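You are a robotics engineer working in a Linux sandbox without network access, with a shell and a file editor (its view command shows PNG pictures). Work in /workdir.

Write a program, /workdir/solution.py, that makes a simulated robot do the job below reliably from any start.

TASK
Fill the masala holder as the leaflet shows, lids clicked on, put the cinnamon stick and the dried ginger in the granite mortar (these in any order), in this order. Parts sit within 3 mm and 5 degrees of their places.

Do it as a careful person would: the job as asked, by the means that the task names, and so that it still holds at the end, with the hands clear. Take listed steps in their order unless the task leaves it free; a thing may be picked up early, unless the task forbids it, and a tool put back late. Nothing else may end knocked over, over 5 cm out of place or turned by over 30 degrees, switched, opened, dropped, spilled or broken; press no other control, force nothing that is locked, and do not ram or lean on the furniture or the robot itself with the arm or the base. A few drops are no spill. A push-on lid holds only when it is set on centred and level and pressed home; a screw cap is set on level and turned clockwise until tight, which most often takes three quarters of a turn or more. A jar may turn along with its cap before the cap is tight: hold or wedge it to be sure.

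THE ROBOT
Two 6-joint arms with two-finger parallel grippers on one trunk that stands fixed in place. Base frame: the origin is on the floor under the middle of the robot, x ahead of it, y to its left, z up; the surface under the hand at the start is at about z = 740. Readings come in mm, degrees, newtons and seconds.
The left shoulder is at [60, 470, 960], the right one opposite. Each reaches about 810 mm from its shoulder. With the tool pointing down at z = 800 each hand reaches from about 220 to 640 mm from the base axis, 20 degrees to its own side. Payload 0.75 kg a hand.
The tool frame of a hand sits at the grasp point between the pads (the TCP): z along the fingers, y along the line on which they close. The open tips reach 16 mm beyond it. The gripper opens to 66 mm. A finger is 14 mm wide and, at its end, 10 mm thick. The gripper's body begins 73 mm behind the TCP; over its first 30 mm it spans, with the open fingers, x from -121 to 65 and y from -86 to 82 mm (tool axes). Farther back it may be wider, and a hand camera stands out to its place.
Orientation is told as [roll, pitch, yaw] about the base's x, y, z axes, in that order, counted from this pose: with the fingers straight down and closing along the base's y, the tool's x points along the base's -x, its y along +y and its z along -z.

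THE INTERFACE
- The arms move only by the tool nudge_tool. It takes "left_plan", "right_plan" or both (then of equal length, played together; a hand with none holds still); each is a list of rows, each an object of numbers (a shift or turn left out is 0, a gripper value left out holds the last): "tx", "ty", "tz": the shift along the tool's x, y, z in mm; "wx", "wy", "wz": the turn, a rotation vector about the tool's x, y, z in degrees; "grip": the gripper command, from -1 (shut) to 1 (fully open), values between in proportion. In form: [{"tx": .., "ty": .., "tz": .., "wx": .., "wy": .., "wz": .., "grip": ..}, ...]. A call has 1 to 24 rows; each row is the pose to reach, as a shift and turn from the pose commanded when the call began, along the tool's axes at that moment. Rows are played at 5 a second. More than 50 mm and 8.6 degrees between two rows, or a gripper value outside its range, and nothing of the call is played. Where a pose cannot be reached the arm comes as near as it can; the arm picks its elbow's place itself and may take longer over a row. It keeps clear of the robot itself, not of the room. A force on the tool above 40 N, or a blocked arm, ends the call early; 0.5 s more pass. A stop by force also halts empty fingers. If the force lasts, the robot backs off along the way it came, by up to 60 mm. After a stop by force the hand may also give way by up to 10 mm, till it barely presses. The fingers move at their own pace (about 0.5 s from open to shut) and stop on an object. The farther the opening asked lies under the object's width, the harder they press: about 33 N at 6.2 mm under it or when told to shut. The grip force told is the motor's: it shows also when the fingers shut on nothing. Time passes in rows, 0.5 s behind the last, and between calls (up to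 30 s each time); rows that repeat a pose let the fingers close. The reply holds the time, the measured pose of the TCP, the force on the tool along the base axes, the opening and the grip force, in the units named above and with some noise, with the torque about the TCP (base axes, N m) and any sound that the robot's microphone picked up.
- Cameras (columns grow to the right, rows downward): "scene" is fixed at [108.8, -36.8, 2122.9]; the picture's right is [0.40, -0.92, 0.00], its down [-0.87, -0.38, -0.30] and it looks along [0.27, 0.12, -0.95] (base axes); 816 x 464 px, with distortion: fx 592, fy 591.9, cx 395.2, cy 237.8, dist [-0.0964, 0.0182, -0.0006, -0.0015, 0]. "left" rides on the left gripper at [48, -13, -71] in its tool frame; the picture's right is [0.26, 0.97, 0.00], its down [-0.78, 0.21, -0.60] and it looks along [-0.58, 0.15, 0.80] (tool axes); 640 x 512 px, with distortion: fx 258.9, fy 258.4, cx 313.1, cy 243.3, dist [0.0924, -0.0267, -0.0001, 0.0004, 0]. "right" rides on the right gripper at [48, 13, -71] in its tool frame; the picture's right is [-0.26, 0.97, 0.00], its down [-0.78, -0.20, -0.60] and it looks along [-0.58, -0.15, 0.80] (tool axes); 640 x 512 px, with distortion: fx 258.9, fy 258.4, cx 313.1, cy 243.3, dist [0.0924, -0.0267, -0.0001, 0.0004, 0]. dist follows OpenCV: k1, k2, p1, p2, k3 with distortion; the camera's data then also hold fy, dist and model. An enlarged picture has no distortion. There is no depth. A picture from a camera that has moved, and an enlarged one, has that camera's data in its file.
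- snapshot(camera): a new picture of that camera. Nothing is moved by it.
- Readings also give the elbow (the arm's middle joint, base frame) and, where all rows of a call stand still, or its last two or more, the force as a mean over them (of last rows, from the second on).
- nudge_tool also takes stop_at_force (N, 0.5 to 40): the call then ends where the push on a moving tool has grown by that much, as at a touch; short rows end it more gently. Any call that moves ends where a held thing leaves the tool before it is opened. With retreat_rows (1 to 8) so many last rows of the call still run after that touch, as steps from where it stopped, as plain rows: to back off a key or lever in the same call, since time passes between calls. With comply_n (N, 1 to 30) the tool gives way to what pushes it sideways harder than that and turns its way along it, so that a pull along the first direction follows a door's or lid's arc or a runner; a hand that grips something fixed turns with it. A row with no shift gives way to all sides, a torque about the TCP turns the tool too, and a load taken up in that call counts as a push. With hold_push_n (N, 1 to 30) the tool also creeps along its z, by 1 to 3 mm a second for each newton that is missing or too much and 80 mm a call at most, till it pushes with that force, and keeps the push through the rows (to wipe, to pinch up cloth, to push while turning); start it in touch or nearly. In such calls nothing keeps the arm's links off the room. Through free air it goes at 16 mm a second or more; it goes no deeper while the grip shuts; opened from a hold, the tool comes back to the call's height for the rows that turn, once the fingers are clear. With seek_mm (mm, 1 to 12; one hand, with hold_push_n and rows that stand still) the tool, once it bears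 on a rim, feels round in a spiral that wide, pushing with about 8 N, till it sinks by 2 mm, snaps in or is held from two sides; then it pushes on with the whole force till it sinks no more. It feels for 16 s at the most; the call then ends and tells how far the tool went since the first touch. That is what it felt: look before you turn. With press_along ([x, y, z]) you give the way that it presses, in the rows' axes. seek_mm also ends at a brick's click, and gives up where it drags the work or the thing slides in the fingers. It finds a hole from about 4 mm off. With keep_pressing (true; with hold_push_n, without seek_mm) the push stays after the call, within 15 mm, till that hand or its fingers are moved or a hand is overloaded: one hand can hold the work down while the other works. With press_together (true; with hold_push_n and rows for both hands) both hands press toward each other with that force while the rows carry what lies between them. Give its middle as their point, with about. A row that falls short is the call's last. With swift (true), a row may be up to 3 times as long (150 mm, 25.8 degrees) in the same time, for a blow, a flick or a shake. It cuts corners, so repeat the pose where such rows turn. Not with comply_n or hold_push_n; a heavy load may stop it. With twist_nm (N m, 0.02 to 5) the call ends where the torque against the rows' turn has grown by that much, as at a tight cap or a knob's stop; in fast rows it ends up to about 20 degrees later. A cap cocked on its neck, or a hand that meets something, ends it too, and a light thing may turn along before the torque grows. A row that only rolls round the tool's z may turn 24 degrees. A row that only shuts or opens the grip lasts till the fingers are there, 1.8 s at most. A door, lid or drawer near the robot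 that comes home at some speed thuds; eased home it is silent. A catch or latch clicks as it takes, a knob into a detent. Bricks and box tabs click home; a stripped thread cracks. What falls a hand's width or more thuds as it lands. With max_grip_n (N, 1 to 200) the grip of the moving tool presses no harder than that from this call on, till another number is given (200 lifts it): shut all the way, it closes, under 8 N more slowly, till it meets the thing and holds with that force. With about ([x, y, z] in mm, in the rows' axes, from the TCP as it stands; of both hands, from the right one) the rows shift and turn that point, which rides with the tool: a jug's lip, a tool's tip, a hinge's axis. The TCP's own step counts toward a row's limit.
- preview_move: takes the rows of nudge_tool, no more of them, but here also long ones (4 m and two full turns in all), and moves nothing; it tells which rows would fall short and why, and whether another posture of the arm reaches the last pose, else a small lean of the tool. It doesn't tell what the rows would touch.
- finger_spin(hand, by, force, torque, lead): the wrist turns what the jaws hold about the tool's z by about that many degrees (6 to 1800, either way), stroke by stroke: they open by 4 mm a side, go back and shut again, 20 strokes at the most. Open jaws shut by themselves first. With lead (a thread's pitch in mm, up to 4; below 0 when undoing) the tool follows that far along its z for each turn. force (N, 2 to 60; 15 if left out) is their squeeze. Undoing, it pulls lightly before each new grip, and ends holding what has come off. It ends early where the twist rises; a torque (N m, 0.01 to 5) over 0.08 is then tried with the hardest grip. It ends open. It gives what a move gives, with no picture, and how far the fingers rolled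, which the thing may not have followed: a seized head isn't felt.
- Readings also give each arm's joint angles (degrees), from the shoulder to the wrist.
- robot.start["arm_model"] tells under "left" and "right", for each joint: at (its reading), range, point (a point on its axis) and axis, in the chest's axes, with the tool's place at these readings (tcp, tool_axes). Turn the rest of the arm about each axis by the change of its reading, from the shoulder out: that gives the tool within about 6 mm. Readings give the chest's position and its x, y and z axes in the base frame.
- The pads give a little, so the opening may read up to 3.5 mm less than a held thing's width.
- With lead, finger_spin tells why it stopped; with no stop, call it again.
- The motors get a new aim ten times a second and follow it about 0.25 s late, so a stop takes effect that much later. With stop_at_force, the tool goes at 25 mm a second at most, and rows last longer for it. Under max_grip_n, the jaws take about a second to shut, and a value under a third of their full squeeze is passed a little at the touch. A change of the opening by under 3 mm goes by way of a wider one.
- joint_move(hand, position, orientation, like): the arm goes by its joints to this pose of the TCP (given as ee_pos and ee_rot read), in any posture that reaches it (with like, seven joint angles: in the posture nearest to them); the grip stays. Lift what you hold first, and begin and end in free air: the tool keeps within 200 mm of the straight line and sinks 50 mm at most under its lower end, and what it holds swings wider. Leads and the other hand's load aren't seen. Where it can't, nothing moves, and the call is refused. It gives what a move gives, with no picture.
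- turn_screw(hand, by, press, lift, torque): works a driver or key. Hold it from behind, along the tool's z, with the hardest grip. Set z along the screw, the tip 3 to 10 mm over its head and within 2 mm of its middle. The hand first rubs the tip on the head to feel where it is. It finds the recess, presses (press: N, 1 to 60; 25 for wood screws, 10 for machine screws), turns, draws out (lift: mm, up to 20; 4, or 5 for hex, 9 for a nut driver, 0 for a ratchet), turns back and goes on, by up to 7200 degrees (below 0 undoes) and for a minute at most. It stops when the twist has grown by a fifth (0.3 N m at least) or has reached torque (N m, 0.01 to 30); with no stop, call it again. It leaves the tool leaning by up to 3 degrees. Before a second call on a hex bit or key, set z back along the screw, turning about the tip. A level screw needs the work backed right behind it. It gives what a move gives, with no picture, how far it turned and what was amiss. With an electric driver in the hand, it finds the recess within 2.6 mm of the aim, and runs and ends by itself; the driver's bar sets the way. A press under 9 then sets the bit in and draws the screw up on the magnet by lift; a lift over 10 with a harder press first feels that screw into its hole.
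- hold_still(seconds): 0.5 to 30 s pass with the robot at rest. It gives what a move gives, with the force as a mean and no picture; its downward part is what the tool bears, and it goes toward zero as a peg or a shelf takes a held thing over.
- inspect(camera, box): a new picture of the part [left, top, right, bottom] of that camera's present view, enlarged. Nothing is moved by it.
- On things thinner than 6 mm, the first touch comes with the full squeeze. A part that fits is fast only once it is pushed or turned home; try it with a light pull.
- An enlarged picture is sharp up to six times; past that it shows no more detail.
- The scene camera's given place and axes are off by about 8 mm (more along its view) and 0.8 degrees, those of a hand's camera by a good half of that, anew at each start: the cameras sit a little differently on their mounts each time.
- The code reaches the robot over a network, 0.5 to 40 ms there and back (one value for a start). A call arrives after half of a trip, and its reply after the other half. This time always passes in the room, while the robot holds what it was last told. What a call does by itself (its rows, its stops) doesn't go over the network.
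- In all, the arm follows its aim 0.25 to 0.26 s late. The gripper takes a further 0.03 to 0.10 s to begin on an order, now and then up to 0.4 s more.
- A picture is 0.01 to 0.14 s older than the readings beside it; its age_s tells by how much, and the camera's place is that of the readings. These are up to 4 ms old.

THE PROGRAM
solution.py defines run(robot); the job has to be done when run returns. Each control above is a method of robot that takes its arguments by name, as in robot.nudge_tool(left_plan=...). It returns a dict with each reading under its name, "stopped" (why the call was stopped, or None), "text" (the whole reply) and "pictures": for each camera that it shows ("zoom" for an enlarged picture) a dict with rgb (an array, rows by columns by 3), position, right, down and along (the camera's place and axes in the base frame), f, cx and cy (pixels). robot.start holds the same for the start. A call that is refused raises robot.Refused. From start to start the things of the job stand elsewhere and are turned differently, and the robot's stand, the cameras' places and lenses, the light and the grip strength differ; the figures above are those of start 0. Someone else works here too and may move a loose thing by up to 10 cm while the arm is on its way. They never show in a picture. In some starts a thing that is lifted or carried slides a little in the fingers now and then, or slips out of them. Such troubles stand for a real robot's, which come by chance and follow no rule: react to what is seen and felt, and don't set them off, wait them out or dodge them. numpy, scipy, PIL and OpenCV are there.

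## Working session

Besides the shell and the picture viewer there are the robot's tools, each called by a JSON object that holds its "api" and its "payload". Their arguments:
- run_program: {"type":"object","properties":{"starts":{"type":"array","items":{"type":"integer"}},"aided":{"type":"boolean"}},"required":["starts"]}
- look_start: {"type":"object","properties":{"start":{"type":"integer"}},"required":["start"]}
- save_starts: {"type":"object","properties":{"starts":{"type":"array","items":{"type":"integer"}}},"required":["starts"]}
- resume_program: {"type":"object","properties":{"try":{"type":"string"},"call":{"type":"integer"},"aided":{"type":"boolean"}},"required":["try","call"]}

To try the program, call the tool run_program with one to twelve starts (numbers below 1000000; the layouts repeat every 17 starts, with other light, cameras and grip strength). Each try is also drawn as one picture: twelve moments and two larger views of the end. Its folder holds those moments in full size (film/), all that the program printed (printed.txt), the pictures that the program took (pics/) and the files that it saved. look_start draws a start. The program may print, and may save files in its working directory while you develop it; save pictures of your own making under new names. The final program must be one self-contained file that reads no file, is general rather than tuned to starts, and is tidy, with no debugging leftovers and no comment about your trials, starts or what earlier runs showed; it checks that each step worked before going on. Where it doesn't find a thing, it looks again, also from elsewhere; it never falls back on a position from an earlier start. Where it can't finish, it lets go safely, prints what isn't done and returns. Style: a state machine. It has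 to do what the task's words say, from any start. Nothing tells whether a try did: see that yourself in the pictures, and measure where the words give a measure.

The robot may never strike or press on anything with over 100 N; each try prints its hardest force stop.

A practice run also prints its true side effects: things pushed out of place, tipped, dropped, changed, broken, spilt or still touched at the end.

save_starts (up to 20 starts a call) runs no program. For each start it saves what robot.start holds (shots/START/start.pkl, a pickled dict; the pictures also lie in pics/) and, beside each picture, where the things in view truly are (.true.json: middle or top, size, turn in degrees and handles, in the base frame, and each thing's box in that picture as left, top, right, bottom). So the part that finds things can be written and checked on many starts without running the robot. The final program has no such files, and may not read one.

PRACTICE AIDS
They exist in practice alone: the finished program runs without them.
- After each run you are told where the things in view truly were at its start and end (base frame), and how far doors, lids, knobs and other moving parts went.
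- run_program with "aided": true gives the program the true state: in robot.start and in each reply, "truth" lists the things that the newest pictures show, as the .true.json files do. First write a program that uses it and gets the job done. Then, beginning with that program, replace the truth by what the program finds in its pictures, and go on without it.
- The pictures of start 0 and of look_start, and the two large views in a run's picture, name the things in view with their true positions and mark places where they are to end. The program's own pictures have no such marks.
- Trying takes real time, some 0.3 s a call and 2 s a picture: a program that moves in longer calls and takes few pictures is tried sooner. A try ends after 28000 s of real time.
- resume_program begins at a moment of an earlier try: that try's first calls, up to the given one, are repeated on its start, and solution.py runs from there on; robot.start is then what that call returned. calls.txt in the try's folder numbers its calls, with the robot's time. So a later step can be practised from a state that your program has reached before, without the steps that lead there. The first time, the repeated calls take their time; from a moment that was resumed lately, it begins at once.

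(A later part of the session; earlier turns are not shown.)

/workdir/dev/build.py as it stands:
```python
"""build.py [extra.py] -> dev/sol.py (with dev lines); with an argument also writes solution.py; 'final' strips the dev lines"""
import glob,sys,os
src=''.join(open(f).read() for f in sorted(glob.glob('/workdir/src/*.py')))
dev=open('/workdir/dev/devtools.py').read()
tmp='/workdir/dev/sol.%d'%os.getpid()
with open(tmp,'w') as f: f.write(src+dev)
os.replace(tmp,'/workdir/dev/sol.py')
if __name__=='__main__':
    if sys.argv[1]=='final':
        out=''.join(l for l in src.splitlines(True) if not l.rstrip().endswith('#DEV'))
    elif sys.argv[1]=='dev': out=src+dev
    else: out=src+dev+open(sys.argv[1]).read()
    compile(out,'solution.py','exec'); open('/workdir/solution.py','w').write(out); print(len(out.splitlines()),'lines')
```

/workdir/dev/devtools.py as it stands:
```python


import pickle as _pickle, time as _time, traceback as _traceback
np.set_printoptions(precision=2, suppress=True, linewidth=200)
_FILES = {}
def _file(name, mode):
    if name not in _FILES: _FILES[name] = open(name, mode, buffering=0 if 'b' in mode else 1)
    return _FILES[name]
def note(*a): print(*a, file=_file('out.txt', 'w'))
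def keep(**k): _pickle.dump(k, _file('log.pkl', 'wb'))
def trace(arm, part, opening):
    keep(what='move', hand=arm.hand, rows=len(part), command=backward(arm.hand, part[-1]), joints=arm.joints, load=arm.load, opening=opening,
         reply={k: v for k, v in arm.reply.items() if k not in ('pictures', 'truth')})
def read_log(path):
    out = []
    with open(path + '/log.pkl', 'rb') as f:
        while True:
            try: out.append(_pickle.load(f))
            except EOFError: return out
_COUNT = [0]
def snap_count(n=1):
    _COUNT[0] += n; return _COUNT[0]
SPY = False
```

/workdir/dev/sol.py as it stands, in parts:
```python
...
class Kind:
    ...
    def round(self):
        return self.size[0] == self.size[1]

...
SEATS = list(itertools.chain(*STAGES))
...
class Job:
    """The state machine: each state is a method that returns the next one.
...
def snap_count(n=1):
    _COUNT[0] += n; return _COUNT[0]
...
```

```bash
cd /workdir; grep -E " (559|56[0-4])\.. s" runs/039_start1151/calls.txt; grep -E " (69[5-9])\.. s" runs/039_start1155/calls.txt; cat > dev/x_resume2.py <<'E'


def run(robot):
    start = robot.start
    start['pictures'] = {c: robot.snapshot(camera=c)['pictures'][c] for c in ('scene', 'left', 'right')}
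    snap_count(3)
    job = Job(robot)
    count = 7 if round(job.scene.camera[0, 3]) == 248 else 10
    job.done = SEATS[:count]
    job.checked = set(job.done)
    plain = job.choose
    def choose():
        return None if len(job.done) > count else plain()
    job.choose = choose
    job.run()
E
python dev/build.py dev/x_resume2.py
```

```text
367 559.3 s nudge_tool
368 559.3 s snapshot
369 559.4 s snapshot
370 560.3 s nudge_tool
371 561.3 s nudge_tool
372 563.4 s nudge_tool
531 695.1 s nudge_tool
532 696.0 s nudge_tool
533 697.1 s nudge_tool
534 698.5 s nudge_tool
535 699.3 s joint_move
2727 lines
```

```bash
cd /workdir; python dev/build.py final; awk 'length>120' solution.py; grep -nE "DEV|note\(|keep\(|snap_count|open\(" solution.py; cp solution.py dev/final_041.py; cp -r src dev/src_041
```

```text
2645 lines
```

{"api": "run_program", "payload": {"starts": [1156,1157,1159,1161,1163,1164,1166,1167,1168,1170,1171,1172]}}

```text
start 1156: the program ran to its end; ended at 794 s after 527 calls; force stops 0; side effects: none; picture: runs/041_start1156/film.png
truly, at the start (base frame, mm): teak masala holder middle [499.0, 66.0, 756.0], turned -90.0 degrees; clove tin middle [389.0, 362.0, 772.0], turned -88.0 degrees; cardamom tin middle [310.0, 316.0, 772.0], turned 137.0 degrees; pepper tin middle [567.0, 404.0, 772.0], turned -119.0 degrees; tea leaf tin middle [318.0, 58.0, 772.0], turned -107.0 degrees; granite mortar middle [452.0, -243.0, 773.0], turned 107.0 degrees; granite pestle middle [571.0, -214.0, 760.0], turned -90.0 degrees; wooden scoop middle [321.0, -157.0, 755.0], turned -95.0 degrees; steel tin lid middle [654.0, 162.0, 753.0], turned 120.0 degrees; steel tin lid middle [444.0, 501.0, 751.0], turned -99.0 degrees; steel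 tin lid middle [652.0, 403.0, 753.0], turned 110.0 degrees; steel tin lid middle [558.0, 564.0, 747.0], turned -8.0 degrees; cinnamon stick middle [584.0, 295.0, 754.0], turned 70.0 degrees; dried ginger middle [335.0, 166.0, 754.0], turned -42.0 degrees; cream work board middle [484.0, 66.0, 745.0], turned -90.0 degrees
truly, at the end (base frame, mm): teak masala holder middle [497.0, 67.0, 756.0], turned -90.0 degrees; clove tin middle [563.0, 186.0, 780.0], turned -99.0 degrees; cardamom tin middle [562.0, 108.0, 780.0], turned 73.0 degrees; pepper tin middle [563.0, 27.0, 780.0], turned 165.0 degrees; tea leaf tin middle [562.0, -53.0, 780.0], turned -132.0 degrees; granite mortar middle [449.0, 151.0, 781.0], turned 106.0 degrees; granite pestle middle [474.0, -8.0, 768.0], turned -89.0 degrees; wooden scoop middle [422.0, -6.0, 763.0], turned -91.0 degrees; steel tin lid middle [563.0, 186.0, 803.0], turned 178.0 degrees; steel tin lid middle [562.0, -53.0, 803.0], turned -161.0 degrees; steel tin lid middle [563.0, 27.0, 803.0], turned 74.0 degrees; steel tin lid middle [562.0, 108.0, 803.0], turned -56.0 degrees; cinnamon stick middle [449.0, 152.0, 779.0], turned -40.0 degrees; dried ginger middle [450.0, 153.0, 795.0], turned -41.0 degrees

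start 1157: the program ran to its end; ended at 930 s after 749 calls; force stops 0; side effects: none; picture: runs/041_start1157/film.png
truly, at the start (base frame, mm): teak masala holder middle [497.0, -32.0, 756.0], turned -90.0 degrees; clove tin middle [356.0, 126.0, 772.0], turned 179.0 degrees; cardamom tin middle [346.0, 354.0, 772.0], turned -101.0 degrees; pepper tin middle [449.0, 235.0, 772.0], turned -141.0 degrees; tea leaf tin middle [645.0, 370.0, 772.0], turned -52.0 degrees; granite mortar middle [458.0, -310.0, 773.0], turned -16.0 degrees; granite pestle middle [570.0, -312.0, 760.0], turned -90.0 degrees; wooden scoop middle [325.0, -292.0, 755.0], turned 118.0 degrees; steel tin lid middle [539.0, 358.0, 753.0], turned 80.0 degrees; steel tin lid middle [721.0, 291.0, 747.0], turned -3.0 degrees; steel tin lid middle [685.0, 120.0, 751.0], turned -29.0 degrees; steel tin lid middle [455.0, 375.0, 753.0], turned -97.0 degrees; cinnamon stick middle [309.0, 268.0, 754.0], turned -96.0 degrees; dried ginger middle [322.0, -185.0, 754.0], turned -2.0 degrees; cream work board middle [482.0, -32.0, 745.0], turned -90.0 degrees
truly, at the end (base frame, mm): teak masala holder middle [496.0, -32.0, 756.0], turned -90.0 degrees; clove tin middle [561.0, 89.0, 780.0], turned 162.0 degrees; cardamom tin middle [561.0, 9.0, 780.0], turned -22.0 degrees; pepper tin middle [561.0, -72.0, 780.0], turned 137.0 degrees; tea leaf tin middle [560.0, -152.0, 780.0], turned -115.0 degrees; granite mortar middle [450.0, 53.0, 781.0], turned -16.0 degrees; granite pestle middle [473.0, -107.0, 768.0], turned -90.0 degrees; wooden scoop middle [422.0, -107.0, 763.0], turned -91.0 degrees; steel tin lid middle [561.0, 89.0, 803.0], turned 55.0 degrees; steel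 tin lid middle [560.0, -152.0, 803.0], turned -76.0 degrees; steel tin lid middle [561.0, 9.0, 803.0], turned -61.0 degrees; steel tin lid middle [561.0, -72.0, 803.0], turned -136.0 degrees; cinnamon stick middle [452.0, 55.0, 793.0], turned -47.0 degrees; dried ginger middle [450.0, 53.0, 779.0], turned 133.0 degrees

start 1159: the program ran to its end; ended at 847 s after 596 calls; force stops 0; side effects: none; picture: runs/041_start1159/film.png
truly, at the start (base frame, mm): teak masala holder middle [497.0, 18.0, 756.0], turned -90.0 degrees; clove tin middle [371.0, 235.0, 772.0], turned 60.0 degrees; cardamom tin middle [333.0, 70.0, 772.0], turned 66.0 degrees; pepper tin middle [360.0, 386.0, 772.0], turned -15.0 degrees; tea leaf tin middle [355.0, 155.0, 772.0], turned -95.0 degrees; granite mortar middle [477.0, -334.0, 773.0], turned -130.0 degrees; granite pestle middle [570.0, -262.0, 760.0], turned -90.0 degrees; wooden scoop middle [328.0, -285.0, 755.0], turned -68.0 degrees; steel tin lid middle [724.0, 267.0, 747.0], turned -129.0 degrees; steel tin lid middle [519.0, 447.0, 752.0], turned -17.0 degrees; steel tin lid middle [682.0, 92.0, 751.0], turned 22.0 degrees; steel tin lid middle [562.0, 257.0, 753.0], turned 125.0 degrees; cinnamon stick middle [382.0, 312.0, 754.0], turned -164.0 degrees; dried ginger middle [306.0, 272.0, 754.0], turned -140.0 degrees; cream work board middle [482.0, 18.0, 745.0], turned -90.0 degrees
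truly, at the end (base frame, mm): teak masala holder middle [498.0, 19.0, 756.0], turned -90.0 degrees; clove tin middle [563.0, 138.0, 780.0], turned 83.0 degrees; cardamom tin middle [564.0, 58.0, 780.0], turned 112.0 degrees; pepper tin middle [564.0, -21.0, 780.0], turned 55.0 degrees; tea leaf tin middle [564.0, -101.0, 780.0], turned -120.0 degrees; granite mortar middle [454.0, 105.0, 781.0], turned -173.0 degrees; granite pestle middle [474.0, -55.0, 768.0], turned -90.0 degrees; wooden scoop middle [422.0, -58.0, 763.0], turned -91.0 degrees; steel tin lid middle [564.0, -21.0, 803.0], turned -156.0 degrees; steel tin lid middle [564.0, -101.0, 803.0], turned -104.0 degrees; steel tin lid middle [563.0, 138.0, 803.0], turned 78.0 degrees; steel tin lid middle [564.0, 58.0, 803.0], turned 128.0 degrees; cinnamon stick middle [453.0, 104.0, 779.0], turned 137.0 degrees; dried ginger middle [453.0, 103.0, 795.0], turned 137.0 degrees
Setback: the tea tin is not where it was

start 1161: the program ran to its end; ended at 1004 s after 683 calls; force stops 0; side effects: none; picture: runs/041_start1161/film.png
truly, at the start (base frame, mm): teak masala holder middle [497.0, 68.0, 756.0], turned -90.0 degrees; clove tin middle [572.0, 501.0, 770.0], turned 171.0 degrees; cardamom tin middle [335.0, 298.0, 772.0], turned 130.0 degrees; pepper tin middle [625.0, 296.0, 772.0], turned -132.0 degrees; tea leaf tin middle [344.0, 214.0, 772.0], turned 3.0 degrees; granite mortar middle [452.0, -177.0, 773.0], turned 90.0 degrees; granite pestle middle [570.0, -212.0, 760.0], turned -90.0 degrees; wooden scoop middle [406.0, -286.0, 755.0], turned -118.0 degrees; steel tin lid middle [721.0, 365.0, 747.0], turned -57.0 degrees; steel tin lid middle [612.0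, 405.0, 753.0], turned 117.0 degrees; steel tin lid middle [507.0, 507.0, 751.0], turned -178.0 degrees; steel tin lid middle [376.0, 449.0, 753.0], turned -95.0 degrees; cinnamon stick middle [341.0, -161.0, 754.0], turned -45.0 degrees; dried ginger middle [328.0, -60.0, 754.0], turned 140.0 degrees; cream work board middle [482.0, 68.0, 745.0], turned -90.0 degrees
truly, at the end (base frame, mm): teak masala holder middle [553.0, 84.0, 756.0], turned -90.0 degrees; clove tin middle [619.0, 203.0, 780.0], turned 133.0 degrees; cardamom tin middle [618.0, 125.0, 780.0], turned -138.0 degrees; pepper tin middle [619.0, 44.0, 780.0], turned -84.0 degrees; tea leaf tin middle [618.0, -37.0, 780.0], turned -23.0 degrees; granite mortar middle [507.0, 169.0, 781.0], turned 124.0 degrees; granite pestle middle [532.0, 8.0, 768.0], turned -90.0 degrees; wooden scoop middle [480.0, 8.0, 763.0], turned -90.0 degrees; steel tin lid middle [619.0, 44.0, 803.0], turned -76.0 degrees; steel tin lid middle [618.0, 125.0, 803.0], turned 111.0 degrees; steel tin lid middle [618.0, -37.0, 803.0], turned 91.0 degrees; steel tin lid middle [619.0, 203.0, 803.0], turned -53.0 degrees; cinnamon stick middle [507.0, 169.0, 779.0], turned -34.0 degrees; dried ginger middle [505.0, 170.0, 795.0], turned 141.0 degrees

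start 1163: the program ran to its end; ended at 843 s after 584 calls; force stops 0; side effects: none; picture: runs/041_start1163/film.png
truly, at the start (base frame, mm): teak masala holder middle [485.0, -75.0, 756.0], turned -90.0 degrees; clove tin middle [638.0, 48.0, 772.0], turned 157.0 degrees; cardamom tin middle [350.0, 146.0, 772.0], turned -95.0 degrees; pepper tin middle [358.0, 324.0, 772.0], turned 14.0 degrees; tea leaf tin middle [698.0, -172.0, 766.0], turned 91.0 degrees; granite mortar middle [465.0, -342.0, 773.0], turned -178.0 degrees; granite pestle middle [557.0, -355.0, 760.0], turned -90.0 degrees; wooden scoop middle [327.0, -284.0, 755.0], turned -51.0 degrees; steel tin lid middle [479.0, 326.0, 753.0], turned 48.0 degrees; steel tin lid middle [427.0, 240.0, 753.0], turned -73.0 degrees; steel tin lid middle [655.0, 330.0, 752.0], turned 31.0 degrees; steel tin lid middle [719.0, 174.0, 747.0], turned -46.0 degrees; cinnamon stick middle [321.0, -86.0, 754.0], turned -85.0 degrees; dried ginger middle [318.0, -140.0, 754.0], turned 150.0 degrees; cream work board middle [470.0, -75.0, 745.0], turned -90.0 degrees
truly, at the end (base frame, mm): teak masala holder middle [485.0, -75.0, 756.0], turned -90.0 degrees; clove tin middle [553.0, 45.0, 780.0], turned 120.0 degrees; cardamom tin middle [551.0, -36.0, 780.0], turned -119.0 degrees; pepper tin middle [550.0, -115.0, 780.0], turned -26.0 degrees; tea leaf tin middle [550.0, -196.0, 780.0], turned 156.0 degrees; granite mortar middle [440.0, 12.0, 781.0], turned -67.0 degrees; granite pestle middle [462.0, -148.0, 768.0], turned -90.0 degrees; wooden scoop middle [410.0, -150.0, 763.0], turned -90.0 degrees; steel tin lid middle [553.0, 45.0, 803.0], turned 87.0 degrees; steel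 tin lid middle [550.0, -115.0, 803.0], turned -97.0 degrees; steel tin lid middle [551.0, -36.0, 803.0], turned -17.0 degrees; steel tin lid middle [550.0, -196.0, 803.0], turned -176.0 degrees; cinnamon stick middle [450.0, 2.0, 783.0], turned -135.0 degrees; dried ginger middle [437.0, 13.0, 779.0], turned 48.0 degrees
Setback: the pepper tin is not where it was

start 1164: the program ran to its end; ended at 896 s after 588 calls; force stops 0; side effects: none; picture: runs/041_start1164/film.png
truly, at the start (base frame, mm): teak masala holder middle [507.0, -44.0, 756.0], turned -90.0 degrees; clove tin middle [318.0, 127.0, 772.0], turned 178.0 degrees; cardamom tin middle [538.0, 458.0, 766.0], turned -74.0 degrees; pepper tin middle [436.0, 388.0, 770.0], turned 169.0 degrees; tea leaf tin middle [694.0, 76.0, 769.0], turned -119.0 degrees; granite mortar middle [475.0, -339.0, 773.0], turned -160.0 degrees; granite pestle middle [581.0, -324.0, 760.0], turned -90.0 degrees; wooden scoop middle [355.0, -227.0, 755.0], turned 113.0 degrees; steel tin lid middle [513.0, 289.0, 753.0], turned -9.0 degrees; steel tin lid middle [489.0, 189.0, 753.0], turned 137.0 degrees; steel tin lid middle [655.0, 331.0, 753.0], turned 54.0 degrees; steel tin lid middle [662.0, 190.0, 753.0], turned -102.0 degrees; cinnamon stick middle [377.0, 191.0, 754.0], turned -138.0 degrees; dried ginger middle [364.0, -66.0, 754.0], turned 20.0 degrees; cream work board middle [492.0, -44.0, 745.0], turned -90.0 degrees
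truly, at the end (base frame, mm): teak masala holder middle [507.0, -44.0, 756.0], turned -89.0 degrees; clove tin middle [571.0, 78.0, 780.0], turned -125.0 degrees; cardamom tin middle [572.0, -2.0, 780.0], turned -35.0 degrees; pepper tin middle [573.0, -83.0, 780.0], turned 93.0 degrees; tea leaf tin middle [574.0, -162.0, 780.0], turned 146.0 degrees; granite mortar middle [461.0, 42.0, 781.0], turned -97.0 degrees; granite pestle middle [486.0, -117.0, 768.0], turned -89.0 degrees; wooden scoop middle [435.0, -117.0, 763.0], turned -89.0 degrees; steel tin lid middle [573.0, -83.0, 803.0], turned -39.0 degrees; steel tin lid middle [574.0, -162.0, 803.0], turned 123.0 degrees; steel tin lid middle [571.0, 78.0, 803.0], turned 22.0 degrees; steel tin lid middle [572.0, -2.0, 803.0], turned -120.0 degrees; cinnamon stick middle [469.0, 38.0, 791.0], turned 131.0 degrees; dried ginger middle [462.0, 41.0, 779.0], turned 58.0 degrees
Setback: the lid is no longer in sight

start 1166: the program ran to its end; ended at 870 s after 611 calls; force stops 0; side effects: none; picture: runs/041_start1166/film.png
truly, at the start (base frame, mm): teak masala holder middle [553.0, -13.0, 756.0], turned -5.0 degrees; clove tin middle [562.0, 154.0, 772.0], turned 42.0 degrees; cardamom tin middle [658.0, 170.0, 772.0], turned -115.0 degrees; pepper tin middle [468.0, 263.0, 772.0], turned -168.0 degrees; tea leaf tin middle [716.0, 351.0, 766.0], turned 150.0 degrees; granite mortar middle [335.0, -270.0, 773.0], turned 170.0 degrees; granite pestle middle [570.0, -262.0, 760.0], turned -90.0 degrees; wooden scoop middle [454.0, -343.0, 755.0], turned 96.0 degrees; steel tin lid middle [335.0, 240.0, 753.0], turned 82.0 degrees; steel tin lid middle [397.0, 335.0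, 753.0], turned -11.0 degrees; steel tin lid middle [643.0, 259.0, 753.0], turned -6.0 degrees; steel tin lid middle [460.0, 419.0, 753.0], turned 50.0 degrees; cinnamon stick middle [348.0, 172.0, 754.0], turned -79.0 degrees; dried ginger middle [516.0, -167.0, 754.0], turned 157.0 degrees; cream work board middle [482.0, 18.0, 745.0], turned -90.0 degrees
truly, at the end (base frame, mm): teak masala holder middle [513.0, -26.0, 756.0], turned 3.0 degrees; clove tin middle [391.0, 34.0, 780.0], turned 22.0 degrees; cardamom tin middle [469.0, 39.0, 780.0], turned -135.0 degrees; pepper tin middle [551.0, 41.0, 780.0], turned -141.0 degrees; tea leaf tin middle [630.0, 47.0, 780.0], turned 133.0 degrees; granite mortar middle [432.0, -75.0, 781.0], turned 178.0 degrees; granite pestle middle [588.0, -44.0, 768.0], turned 3.0 degrees; wooden scoop middle [594.0, -95.0, 763.0], turned 3.0 degrees; steel tin lid middle [391.0, 34.0, 803.0], turned 89.0 degrees; steel tin lid middle [469.0, 39.0, 803.0], turned -16.0 degrees; steel tin lid middle [630.0, 47.0, 803.0], turned 26.0 degrees; steel tin lid middle [551.0, 41.0, 803.0], turned 96.0 degrees; cinnamon stick middle [430.0, -76.0, 779.0], turned -62.0 degrees; dried ginger middle [429.0, -78.0, 795.0], turned -140.0 degrees
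Setback: the lid is no longer in sight

start 1167: the program ran to its end; ended at 916 s after 658 calls; force stops 0; side effects: none; picture: runs/041_start1167/film.png
truly, at the start (base frame, mm): teak masala holder middle [494.0, 2.0, 756.0], turned -91.0 degrees; clove tin middle [423.0, 272.0, 772.0], turned 155.0 degrees; cardamom tin middle [346.0, 218.0, 772.0], turned -18.0 degrees; pepper tin middle [523.0, 234.0, 772.0], turned 180.0 degrees; tea leaf tin middle [657.0, 154.0, 772.0], turned -131.0 degrees; granite mortar middle [323.0, -263.0, 773.0], turned -9.0 degrees; granite pestle middle [561.0, -280.0, 760.0], turned -91.0 degrees; wooden scoop middle [614.0, -290.0, 755.0], turned -93.0 degrees; steel tin lid middle [562.0, 425.0, 753.0], turned 153.0 degrees; steel tin lid middle [418.0, 429.0, 753.0], turned -7.0 degrees; steel tin lid middle [597.0, 249.0, 753.0], turned 94.0 degrees; steel tin lid middle [650.0, 57.0, 753.0], turned -175.0 degrees; cinnamon stick middle [312.0, 0.0, 754.0], turned -141.0 degrees; dried ginger middle [637.0, -80.0, 754.0], turned 21.0 degrees; cream work board middle [479.0, 2.0, 745.0], turned -91.0 degrees
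truly, at the end (base frame, mm): teak masala holder middle [492.0, 3.0, 756.0], turned -91.0 degrees; clove tin middle [560.0, 122.0, 780.0], turned 149.0 degrees; cardamom tin middle [557.0, 43.0, 780.0], turned -106.0 degrees; pepper tin middle [556.0, -38.0, 780.0], turned 83.0 degrees; tea leaf tin middle [556.0, -117.0, 780.0], turned 174.0 degrees; granite mortar middle [446.0, 90.0, 781.0], turned -82.0 degrees; granite pestle middle [468.0, -71.0, 768.0], turned -90.0 degrees; wooden scoop middle [418.0, -68.0, 763.0], turned -90.0 degrees; steel tin lid middle [556.0, -117.0, 803.0], turned 64.0 degrees; steel tin lid middle [560.0, 122.0, 803.0], turned -103.0 degrees; steel tin lid middle [557.0, 43.0, 803.0], turned 76.0 degrees; steel tin lid middle [556.0, -38.0, 803.0], turned -170.0 degrees; cinnamon stick middle [446.0, 89.0, 779.0], turned -45.0 degrees; dried ginger middle [446.0, 89.0, 795.0], turned 134.0 degrees

start 1168: the program ran to its end; ended at 778 s after 575 calls; force stops 0; side effects: none; picture: runs/041_start1168/film.png
truly, at the start (base frame, mm): teak masala holder middle [495.0, 4.0, 756.0], turned -91.0 degrees; clove tin middle [657.0, 144.0, 772.0], turned -134.0 degrees; cardamom tin middle [314.0, 166.0, 772.0], turned 57.0 degrees; pepper tin middle [337.0, 96.0, 772.0], turned 90.0 degrees; tea leaf tin middle [310.0, 354.0, 772.0], turned 128.0 degrees; granite mortar middle [448.0, -241.0, 773.0], turned 89.0 degrees; granite pestle middle [565.0, -277.0, 760.0], turned -91.0 degrees; wooden scoop middle [476.0, -362.0, 755.0], turned -141.0 degrees; steel tin lid middle [459.0, 347.0, 753.0], turned 85.0 degrees; steel tin lid middle [616.0, 227.0, 753.0], turned 40.0 degrees; steel tin lid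 middle [650.0, 424.0, 752.0], turned -139.0 degrees; steel tin lid middle [715.0, 258.0, 747.0], turned 9.0 degrees; cinnamon stick middle [427.0, 207.0, 754.0], turned 152.0 degrees; dried ginger middle [348.0, -3.0, 754.0], turned 11.0 degrees; cream work board middle [480.0, 4.0, 745.0], turned -91.0 degrees
truly, at the end (base frame, mm): teak masala holder middle [493.0, 3.0, 756.0], turned -91.0 degrees; clove tin middle [562.0, 121.0, 780.0], turned -140.0 degrees; cardamom tin middle [559.0, 42.0, 780.0], turned 6.0 degrees; pepper tin middle [558.0, -38.0, 780.0], turned 82.0 degrees; tea leaf tin middle [556.0, -119.0, 780.0], turned 66.0 degrees; granite mortar middle [449.0, 88.0, 781.0], turned 164.0 degrees; granite pestle middle [470.0, -73.0, 768.0], turned -91.0 degrees; wooden scoop middle [419.0, -72.0, 763.0], turned -90.0 degrees; steel tin lid middle [562.0, 121.0, 803.0], turned 67.0 degrees; steel tin lid middle [559.0, 42.0, 803.0], turned 33.0 degrees; steel tin lid middle [558.0, -38.0, 803.0], turned 143.0 degrees; steel tin lid middle [556.0, -119.0, 803.0], turned -36.0 degrees; cinnamon stick middle [450.0, 88.0, 779.0], turned 137.0 degrees; dried ginger middle [450.0, 86.0, 795.0], turned -47.0 degrees
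Setback: stopped in row 9 (right hand): the held thing left the tool; the commanded pose is now the measured one

start 1170: the program ran to its end; ended at 894 s after 655 calls; force stops 0; side effects: none; picture: runs/041_start1170/film.png
truly, at the start (base frame, mm): teak masala holder middle [533.0, -159.0, 756.0], turned -88.0 degrees; clove tin middle [566.0, 112.0, 772.0], turned -17.0 degrees; cardamom tin middle [442.0, 79.0, 772.0], turned -46.0 degrees; pepper tin middle [356.0, 202.0, 772.0], turned 15.0 degrees; tea leaf tin middle [395.0, 275.0, 772.0], turned -159.0 degrees; granite mortar middle [481.0, -453.0, 773.0], turned 169.0 degrees; granite pestle middle [567.0, -401.0, 760.0], turned -91.0 degrees; wooden scoop middle [353.0, -443.0, 755.0], turned -150.0 degrees; steel tin lid middle [327.0, 34.0, 753.0], turned -92.0 degrees; steel tin lid middle [485.0, 315.0, 751.0], turned 19.0 degrees; steel tin lid middle [599.0, 188.0, 753.0], turned -123.0 degrees; steel tin lid middle [597.0, 296.0, 753.0], turned 51.0 degrees; cinnamon stick middle [315.0, -43.0, 754.0], turned 63.0 degrees; dried ginger middle [333.0, -273.0, 754.0], turned 56.0 degrees; cream work board middle [485.0, -119.0, 745.0], turned -91.0 degrees
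truly, at the end (base frame, mm): teak masala holder middle [536.0, -158.0, 756.0], turned -87.0 degrees; clove tin middle [596.0, -34.0, 780.0], turned -89.0 degrees; cardamom tin middle [600.0, -115.0, 780.0], turned -66.0 degrees; pepper tin middle [604.0, -195.0, 780.0], turned 47.0 degrees; tea leaf tin middle [610.0, -273.0, 780.0], turned 163.0 degrees; granite mortar middle [487.0, -76.0, 781.0], turned 169.0 degrees; granite pestle middle [520.0, -232.0, 768.0], turned -87.0 degrees; wooden scoop middle [465.0, -237.0, 763.0], turned -87.0 degrees; steel tin lid middle [596.0, -34.0, 803.0], turned -134.0 degrees; steel tin lid middle [600.0, -115.0, 803.0], turned -49.0 degrees; steel tin lid middle [610.0, -273.0, 803.0], turned 156.0 degrees; steel tin lid middle [604.0, -195.0, 803.0], turned -10.0 degrees; cinnamon stick middle [496.0, -89.0, 784.0], turned 36.0 degrees; dried ginger middle [484.0, -77.0, 779.0], turned 40.0 degrees

start 1171: the program ran to its end; ended at 928 s after 555 calls; force stops 0; side effects: none; picture: runs/041_start1171/film.png
truly, at the start (base frame, mm): teak masala holder middle [447.0, -32.0, 756.0], turned -90.0 degrees; clove tin middle [280.0, 130.0, 772.0], turned -56.0 degrees; cardamom tin middle [594.0, 93.0, 772.0], turned -94.0 degrees; pepper tin middle [414.0, 396.0, 771.0], turned 88.0 degrees; tea leaf tin middle [507.0, 401.0, 770.0], turned 101.0 degrees; granite mortar middle [410.0, -395.0, 773.0], turned 38.0 degrees; granite pestle middle [520.0, -312.0, 760.0], turned -90.0 degrees; wooden scoop middle [318.0, -243.0, 755.0], turned 175.0 degrees; steel tin lid middle [653.0, 184.0, 747.0], turned -114.0 degrees; steel tin lid middle [496.0, 318.0, 753.0], turned -87.0 degrees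; steel tin lid middle [304.0, 353.0, 753.0], turned -100.0 degrees; steel tin lid middle [588.0, 301.0, 753.0], turned -87.0 degrees; cinnamon stick middle [601.0, -43.0, 754.0], turned 11.0 degrees; dried ginger middle [299.0, -182.0, 754.0], turned -126.0 degrees; cream work board middle [432.0, -32.0, 745.0], turned -90.0 degrees
truly, at the end (base frame, mm): teak masala holder middle [448.0, -31.0, 756.0], turned -90.0 degrees; clove tin middle [515.0, 87.0, 780.0], turned 52.0 degrees; cardamom tin middle [514.0, 8.0, 780.0], turned -115.0 degrees; pepper tin middle [514.0, -70.0, 780.0], turned -53.0 degrees; tea leaf tin middle [515.0, -152.0, 780.0], turned 63.0 degrees; granite mortar middle [403.0, 55.0, 781.0], turned -26.0 degrees; granite pestle middle [424.0, -105.0, 768.0], turned -90.0 degrees; wooden scoop middle [372.0, -108.0, 763.0], turned -91.0 degrees; steel tin lid middle [514.0, -70.0, 803.0], turned -130.0 degrees; steel tin lid middle [515.0, 87.0, 803.0], turned -109.0 degrees; steel tin lid middle [515.0, -151.0, 803.0], turned -90.0 degrees; steel tin lid middle [514.0, 8.0, 803.0], turned -116.0 degrees; cinnamon stick middle [403.0, 54.0, 779.0], turned 128.0 degrees; dried ginger middle [402.0, 53.0, 795.0], turned 127.0 degrees
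No longer seen: scoop in its slot

start 1172: the program ran to its end; ended at 846 s after 601 calls; force stops 0; side effects: none; picture: runs/041_start1172/film.png
truly, at the start (base frame, mm): teak masala holder middle [447.0, 68.0, 756.0], turned -90.0 degrees; clove tin middle [359.0, 501.0, 770.0], turned -83.0 degrees; cardamom tin middle [408.0, 381.0, 772.0], turned -63.0 degrees; pepper tin middle [262.0, 453.0, 772.0], turned -104.0 degrees; tea leaf tin middle [263.0, 244.0, 772.0], turned -52.0 degrees; granite mortar middle [402.0, -177.0, 773.0], turned 90.0 degrees; granite pestle middle [520.0, -212.0, 760.0], turned -90.0 degrees; wooden scoop middle [601.0, -99.0, 755.0], turned 77.0 degrees; steel tin lid middle [430.0, 458.0, 753.0], turned 0.0 degrees; steel tin lid middle [674.0, 168.0, 747.0], turned 1.0 degrees; steel tin lid middle [602.0, 268.0, 753.0], turned -156.0 degrees; steel tin lid middle [570.0, 461.0, 753.0], turned -83.0 degrees; cinnamon stick middle [586.0, 155.0, 754.0], turned -90.0 degrees; dried ginger middle [282.0, 133.0, 754.0], turned 6.0 degrees; cream work board middle [432.0, 68.0, 745.0], turned -90.0 degrees
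truly, at the end (base frame, mm): teak masala holder middle [447.0, 68.0, 756.0], turned -90.0 degrees; clove tin middle [514.0, 188.0, 780.0], turned -129.0 degrees; cardamom tin middle [513.0, 109.0, 780.0], turned -58.0 degrees; pepper tin middle [514.0, 28.0, 780.0], turned -25.0 degrees; tea leaf tin middle [514.0, -52.0, 780.0], turned 38.0 degrees; granite mortar middle [402.0, 155.0, 781.0], turned 121.0 degrees; granite pestle middle [424.0, -5.0, 768.0], turned -90.0 degrees; wooden scoop middle [372.0, -6.0, 763.0], turned -90.0 degrees; steel tin lid middle [513.0, 109.0, 803.0], turned -37.0 degrees; steel tin lid middle [514.0, 188.0, 803.0], turned -35.0 degrees; steel tin lid middle [514.0, -52.0, 803.0], turned -148.0 degrees; steel tin lid middle [514.0, 28.0, 803.0], turned -124.0 degrees; cinnamon stick middle [400.0, 153.0, 779.0], turned -43.0 degrees; dried ginger middle [403.0, 152.0, 795.0], turned -44.0 degrees
```

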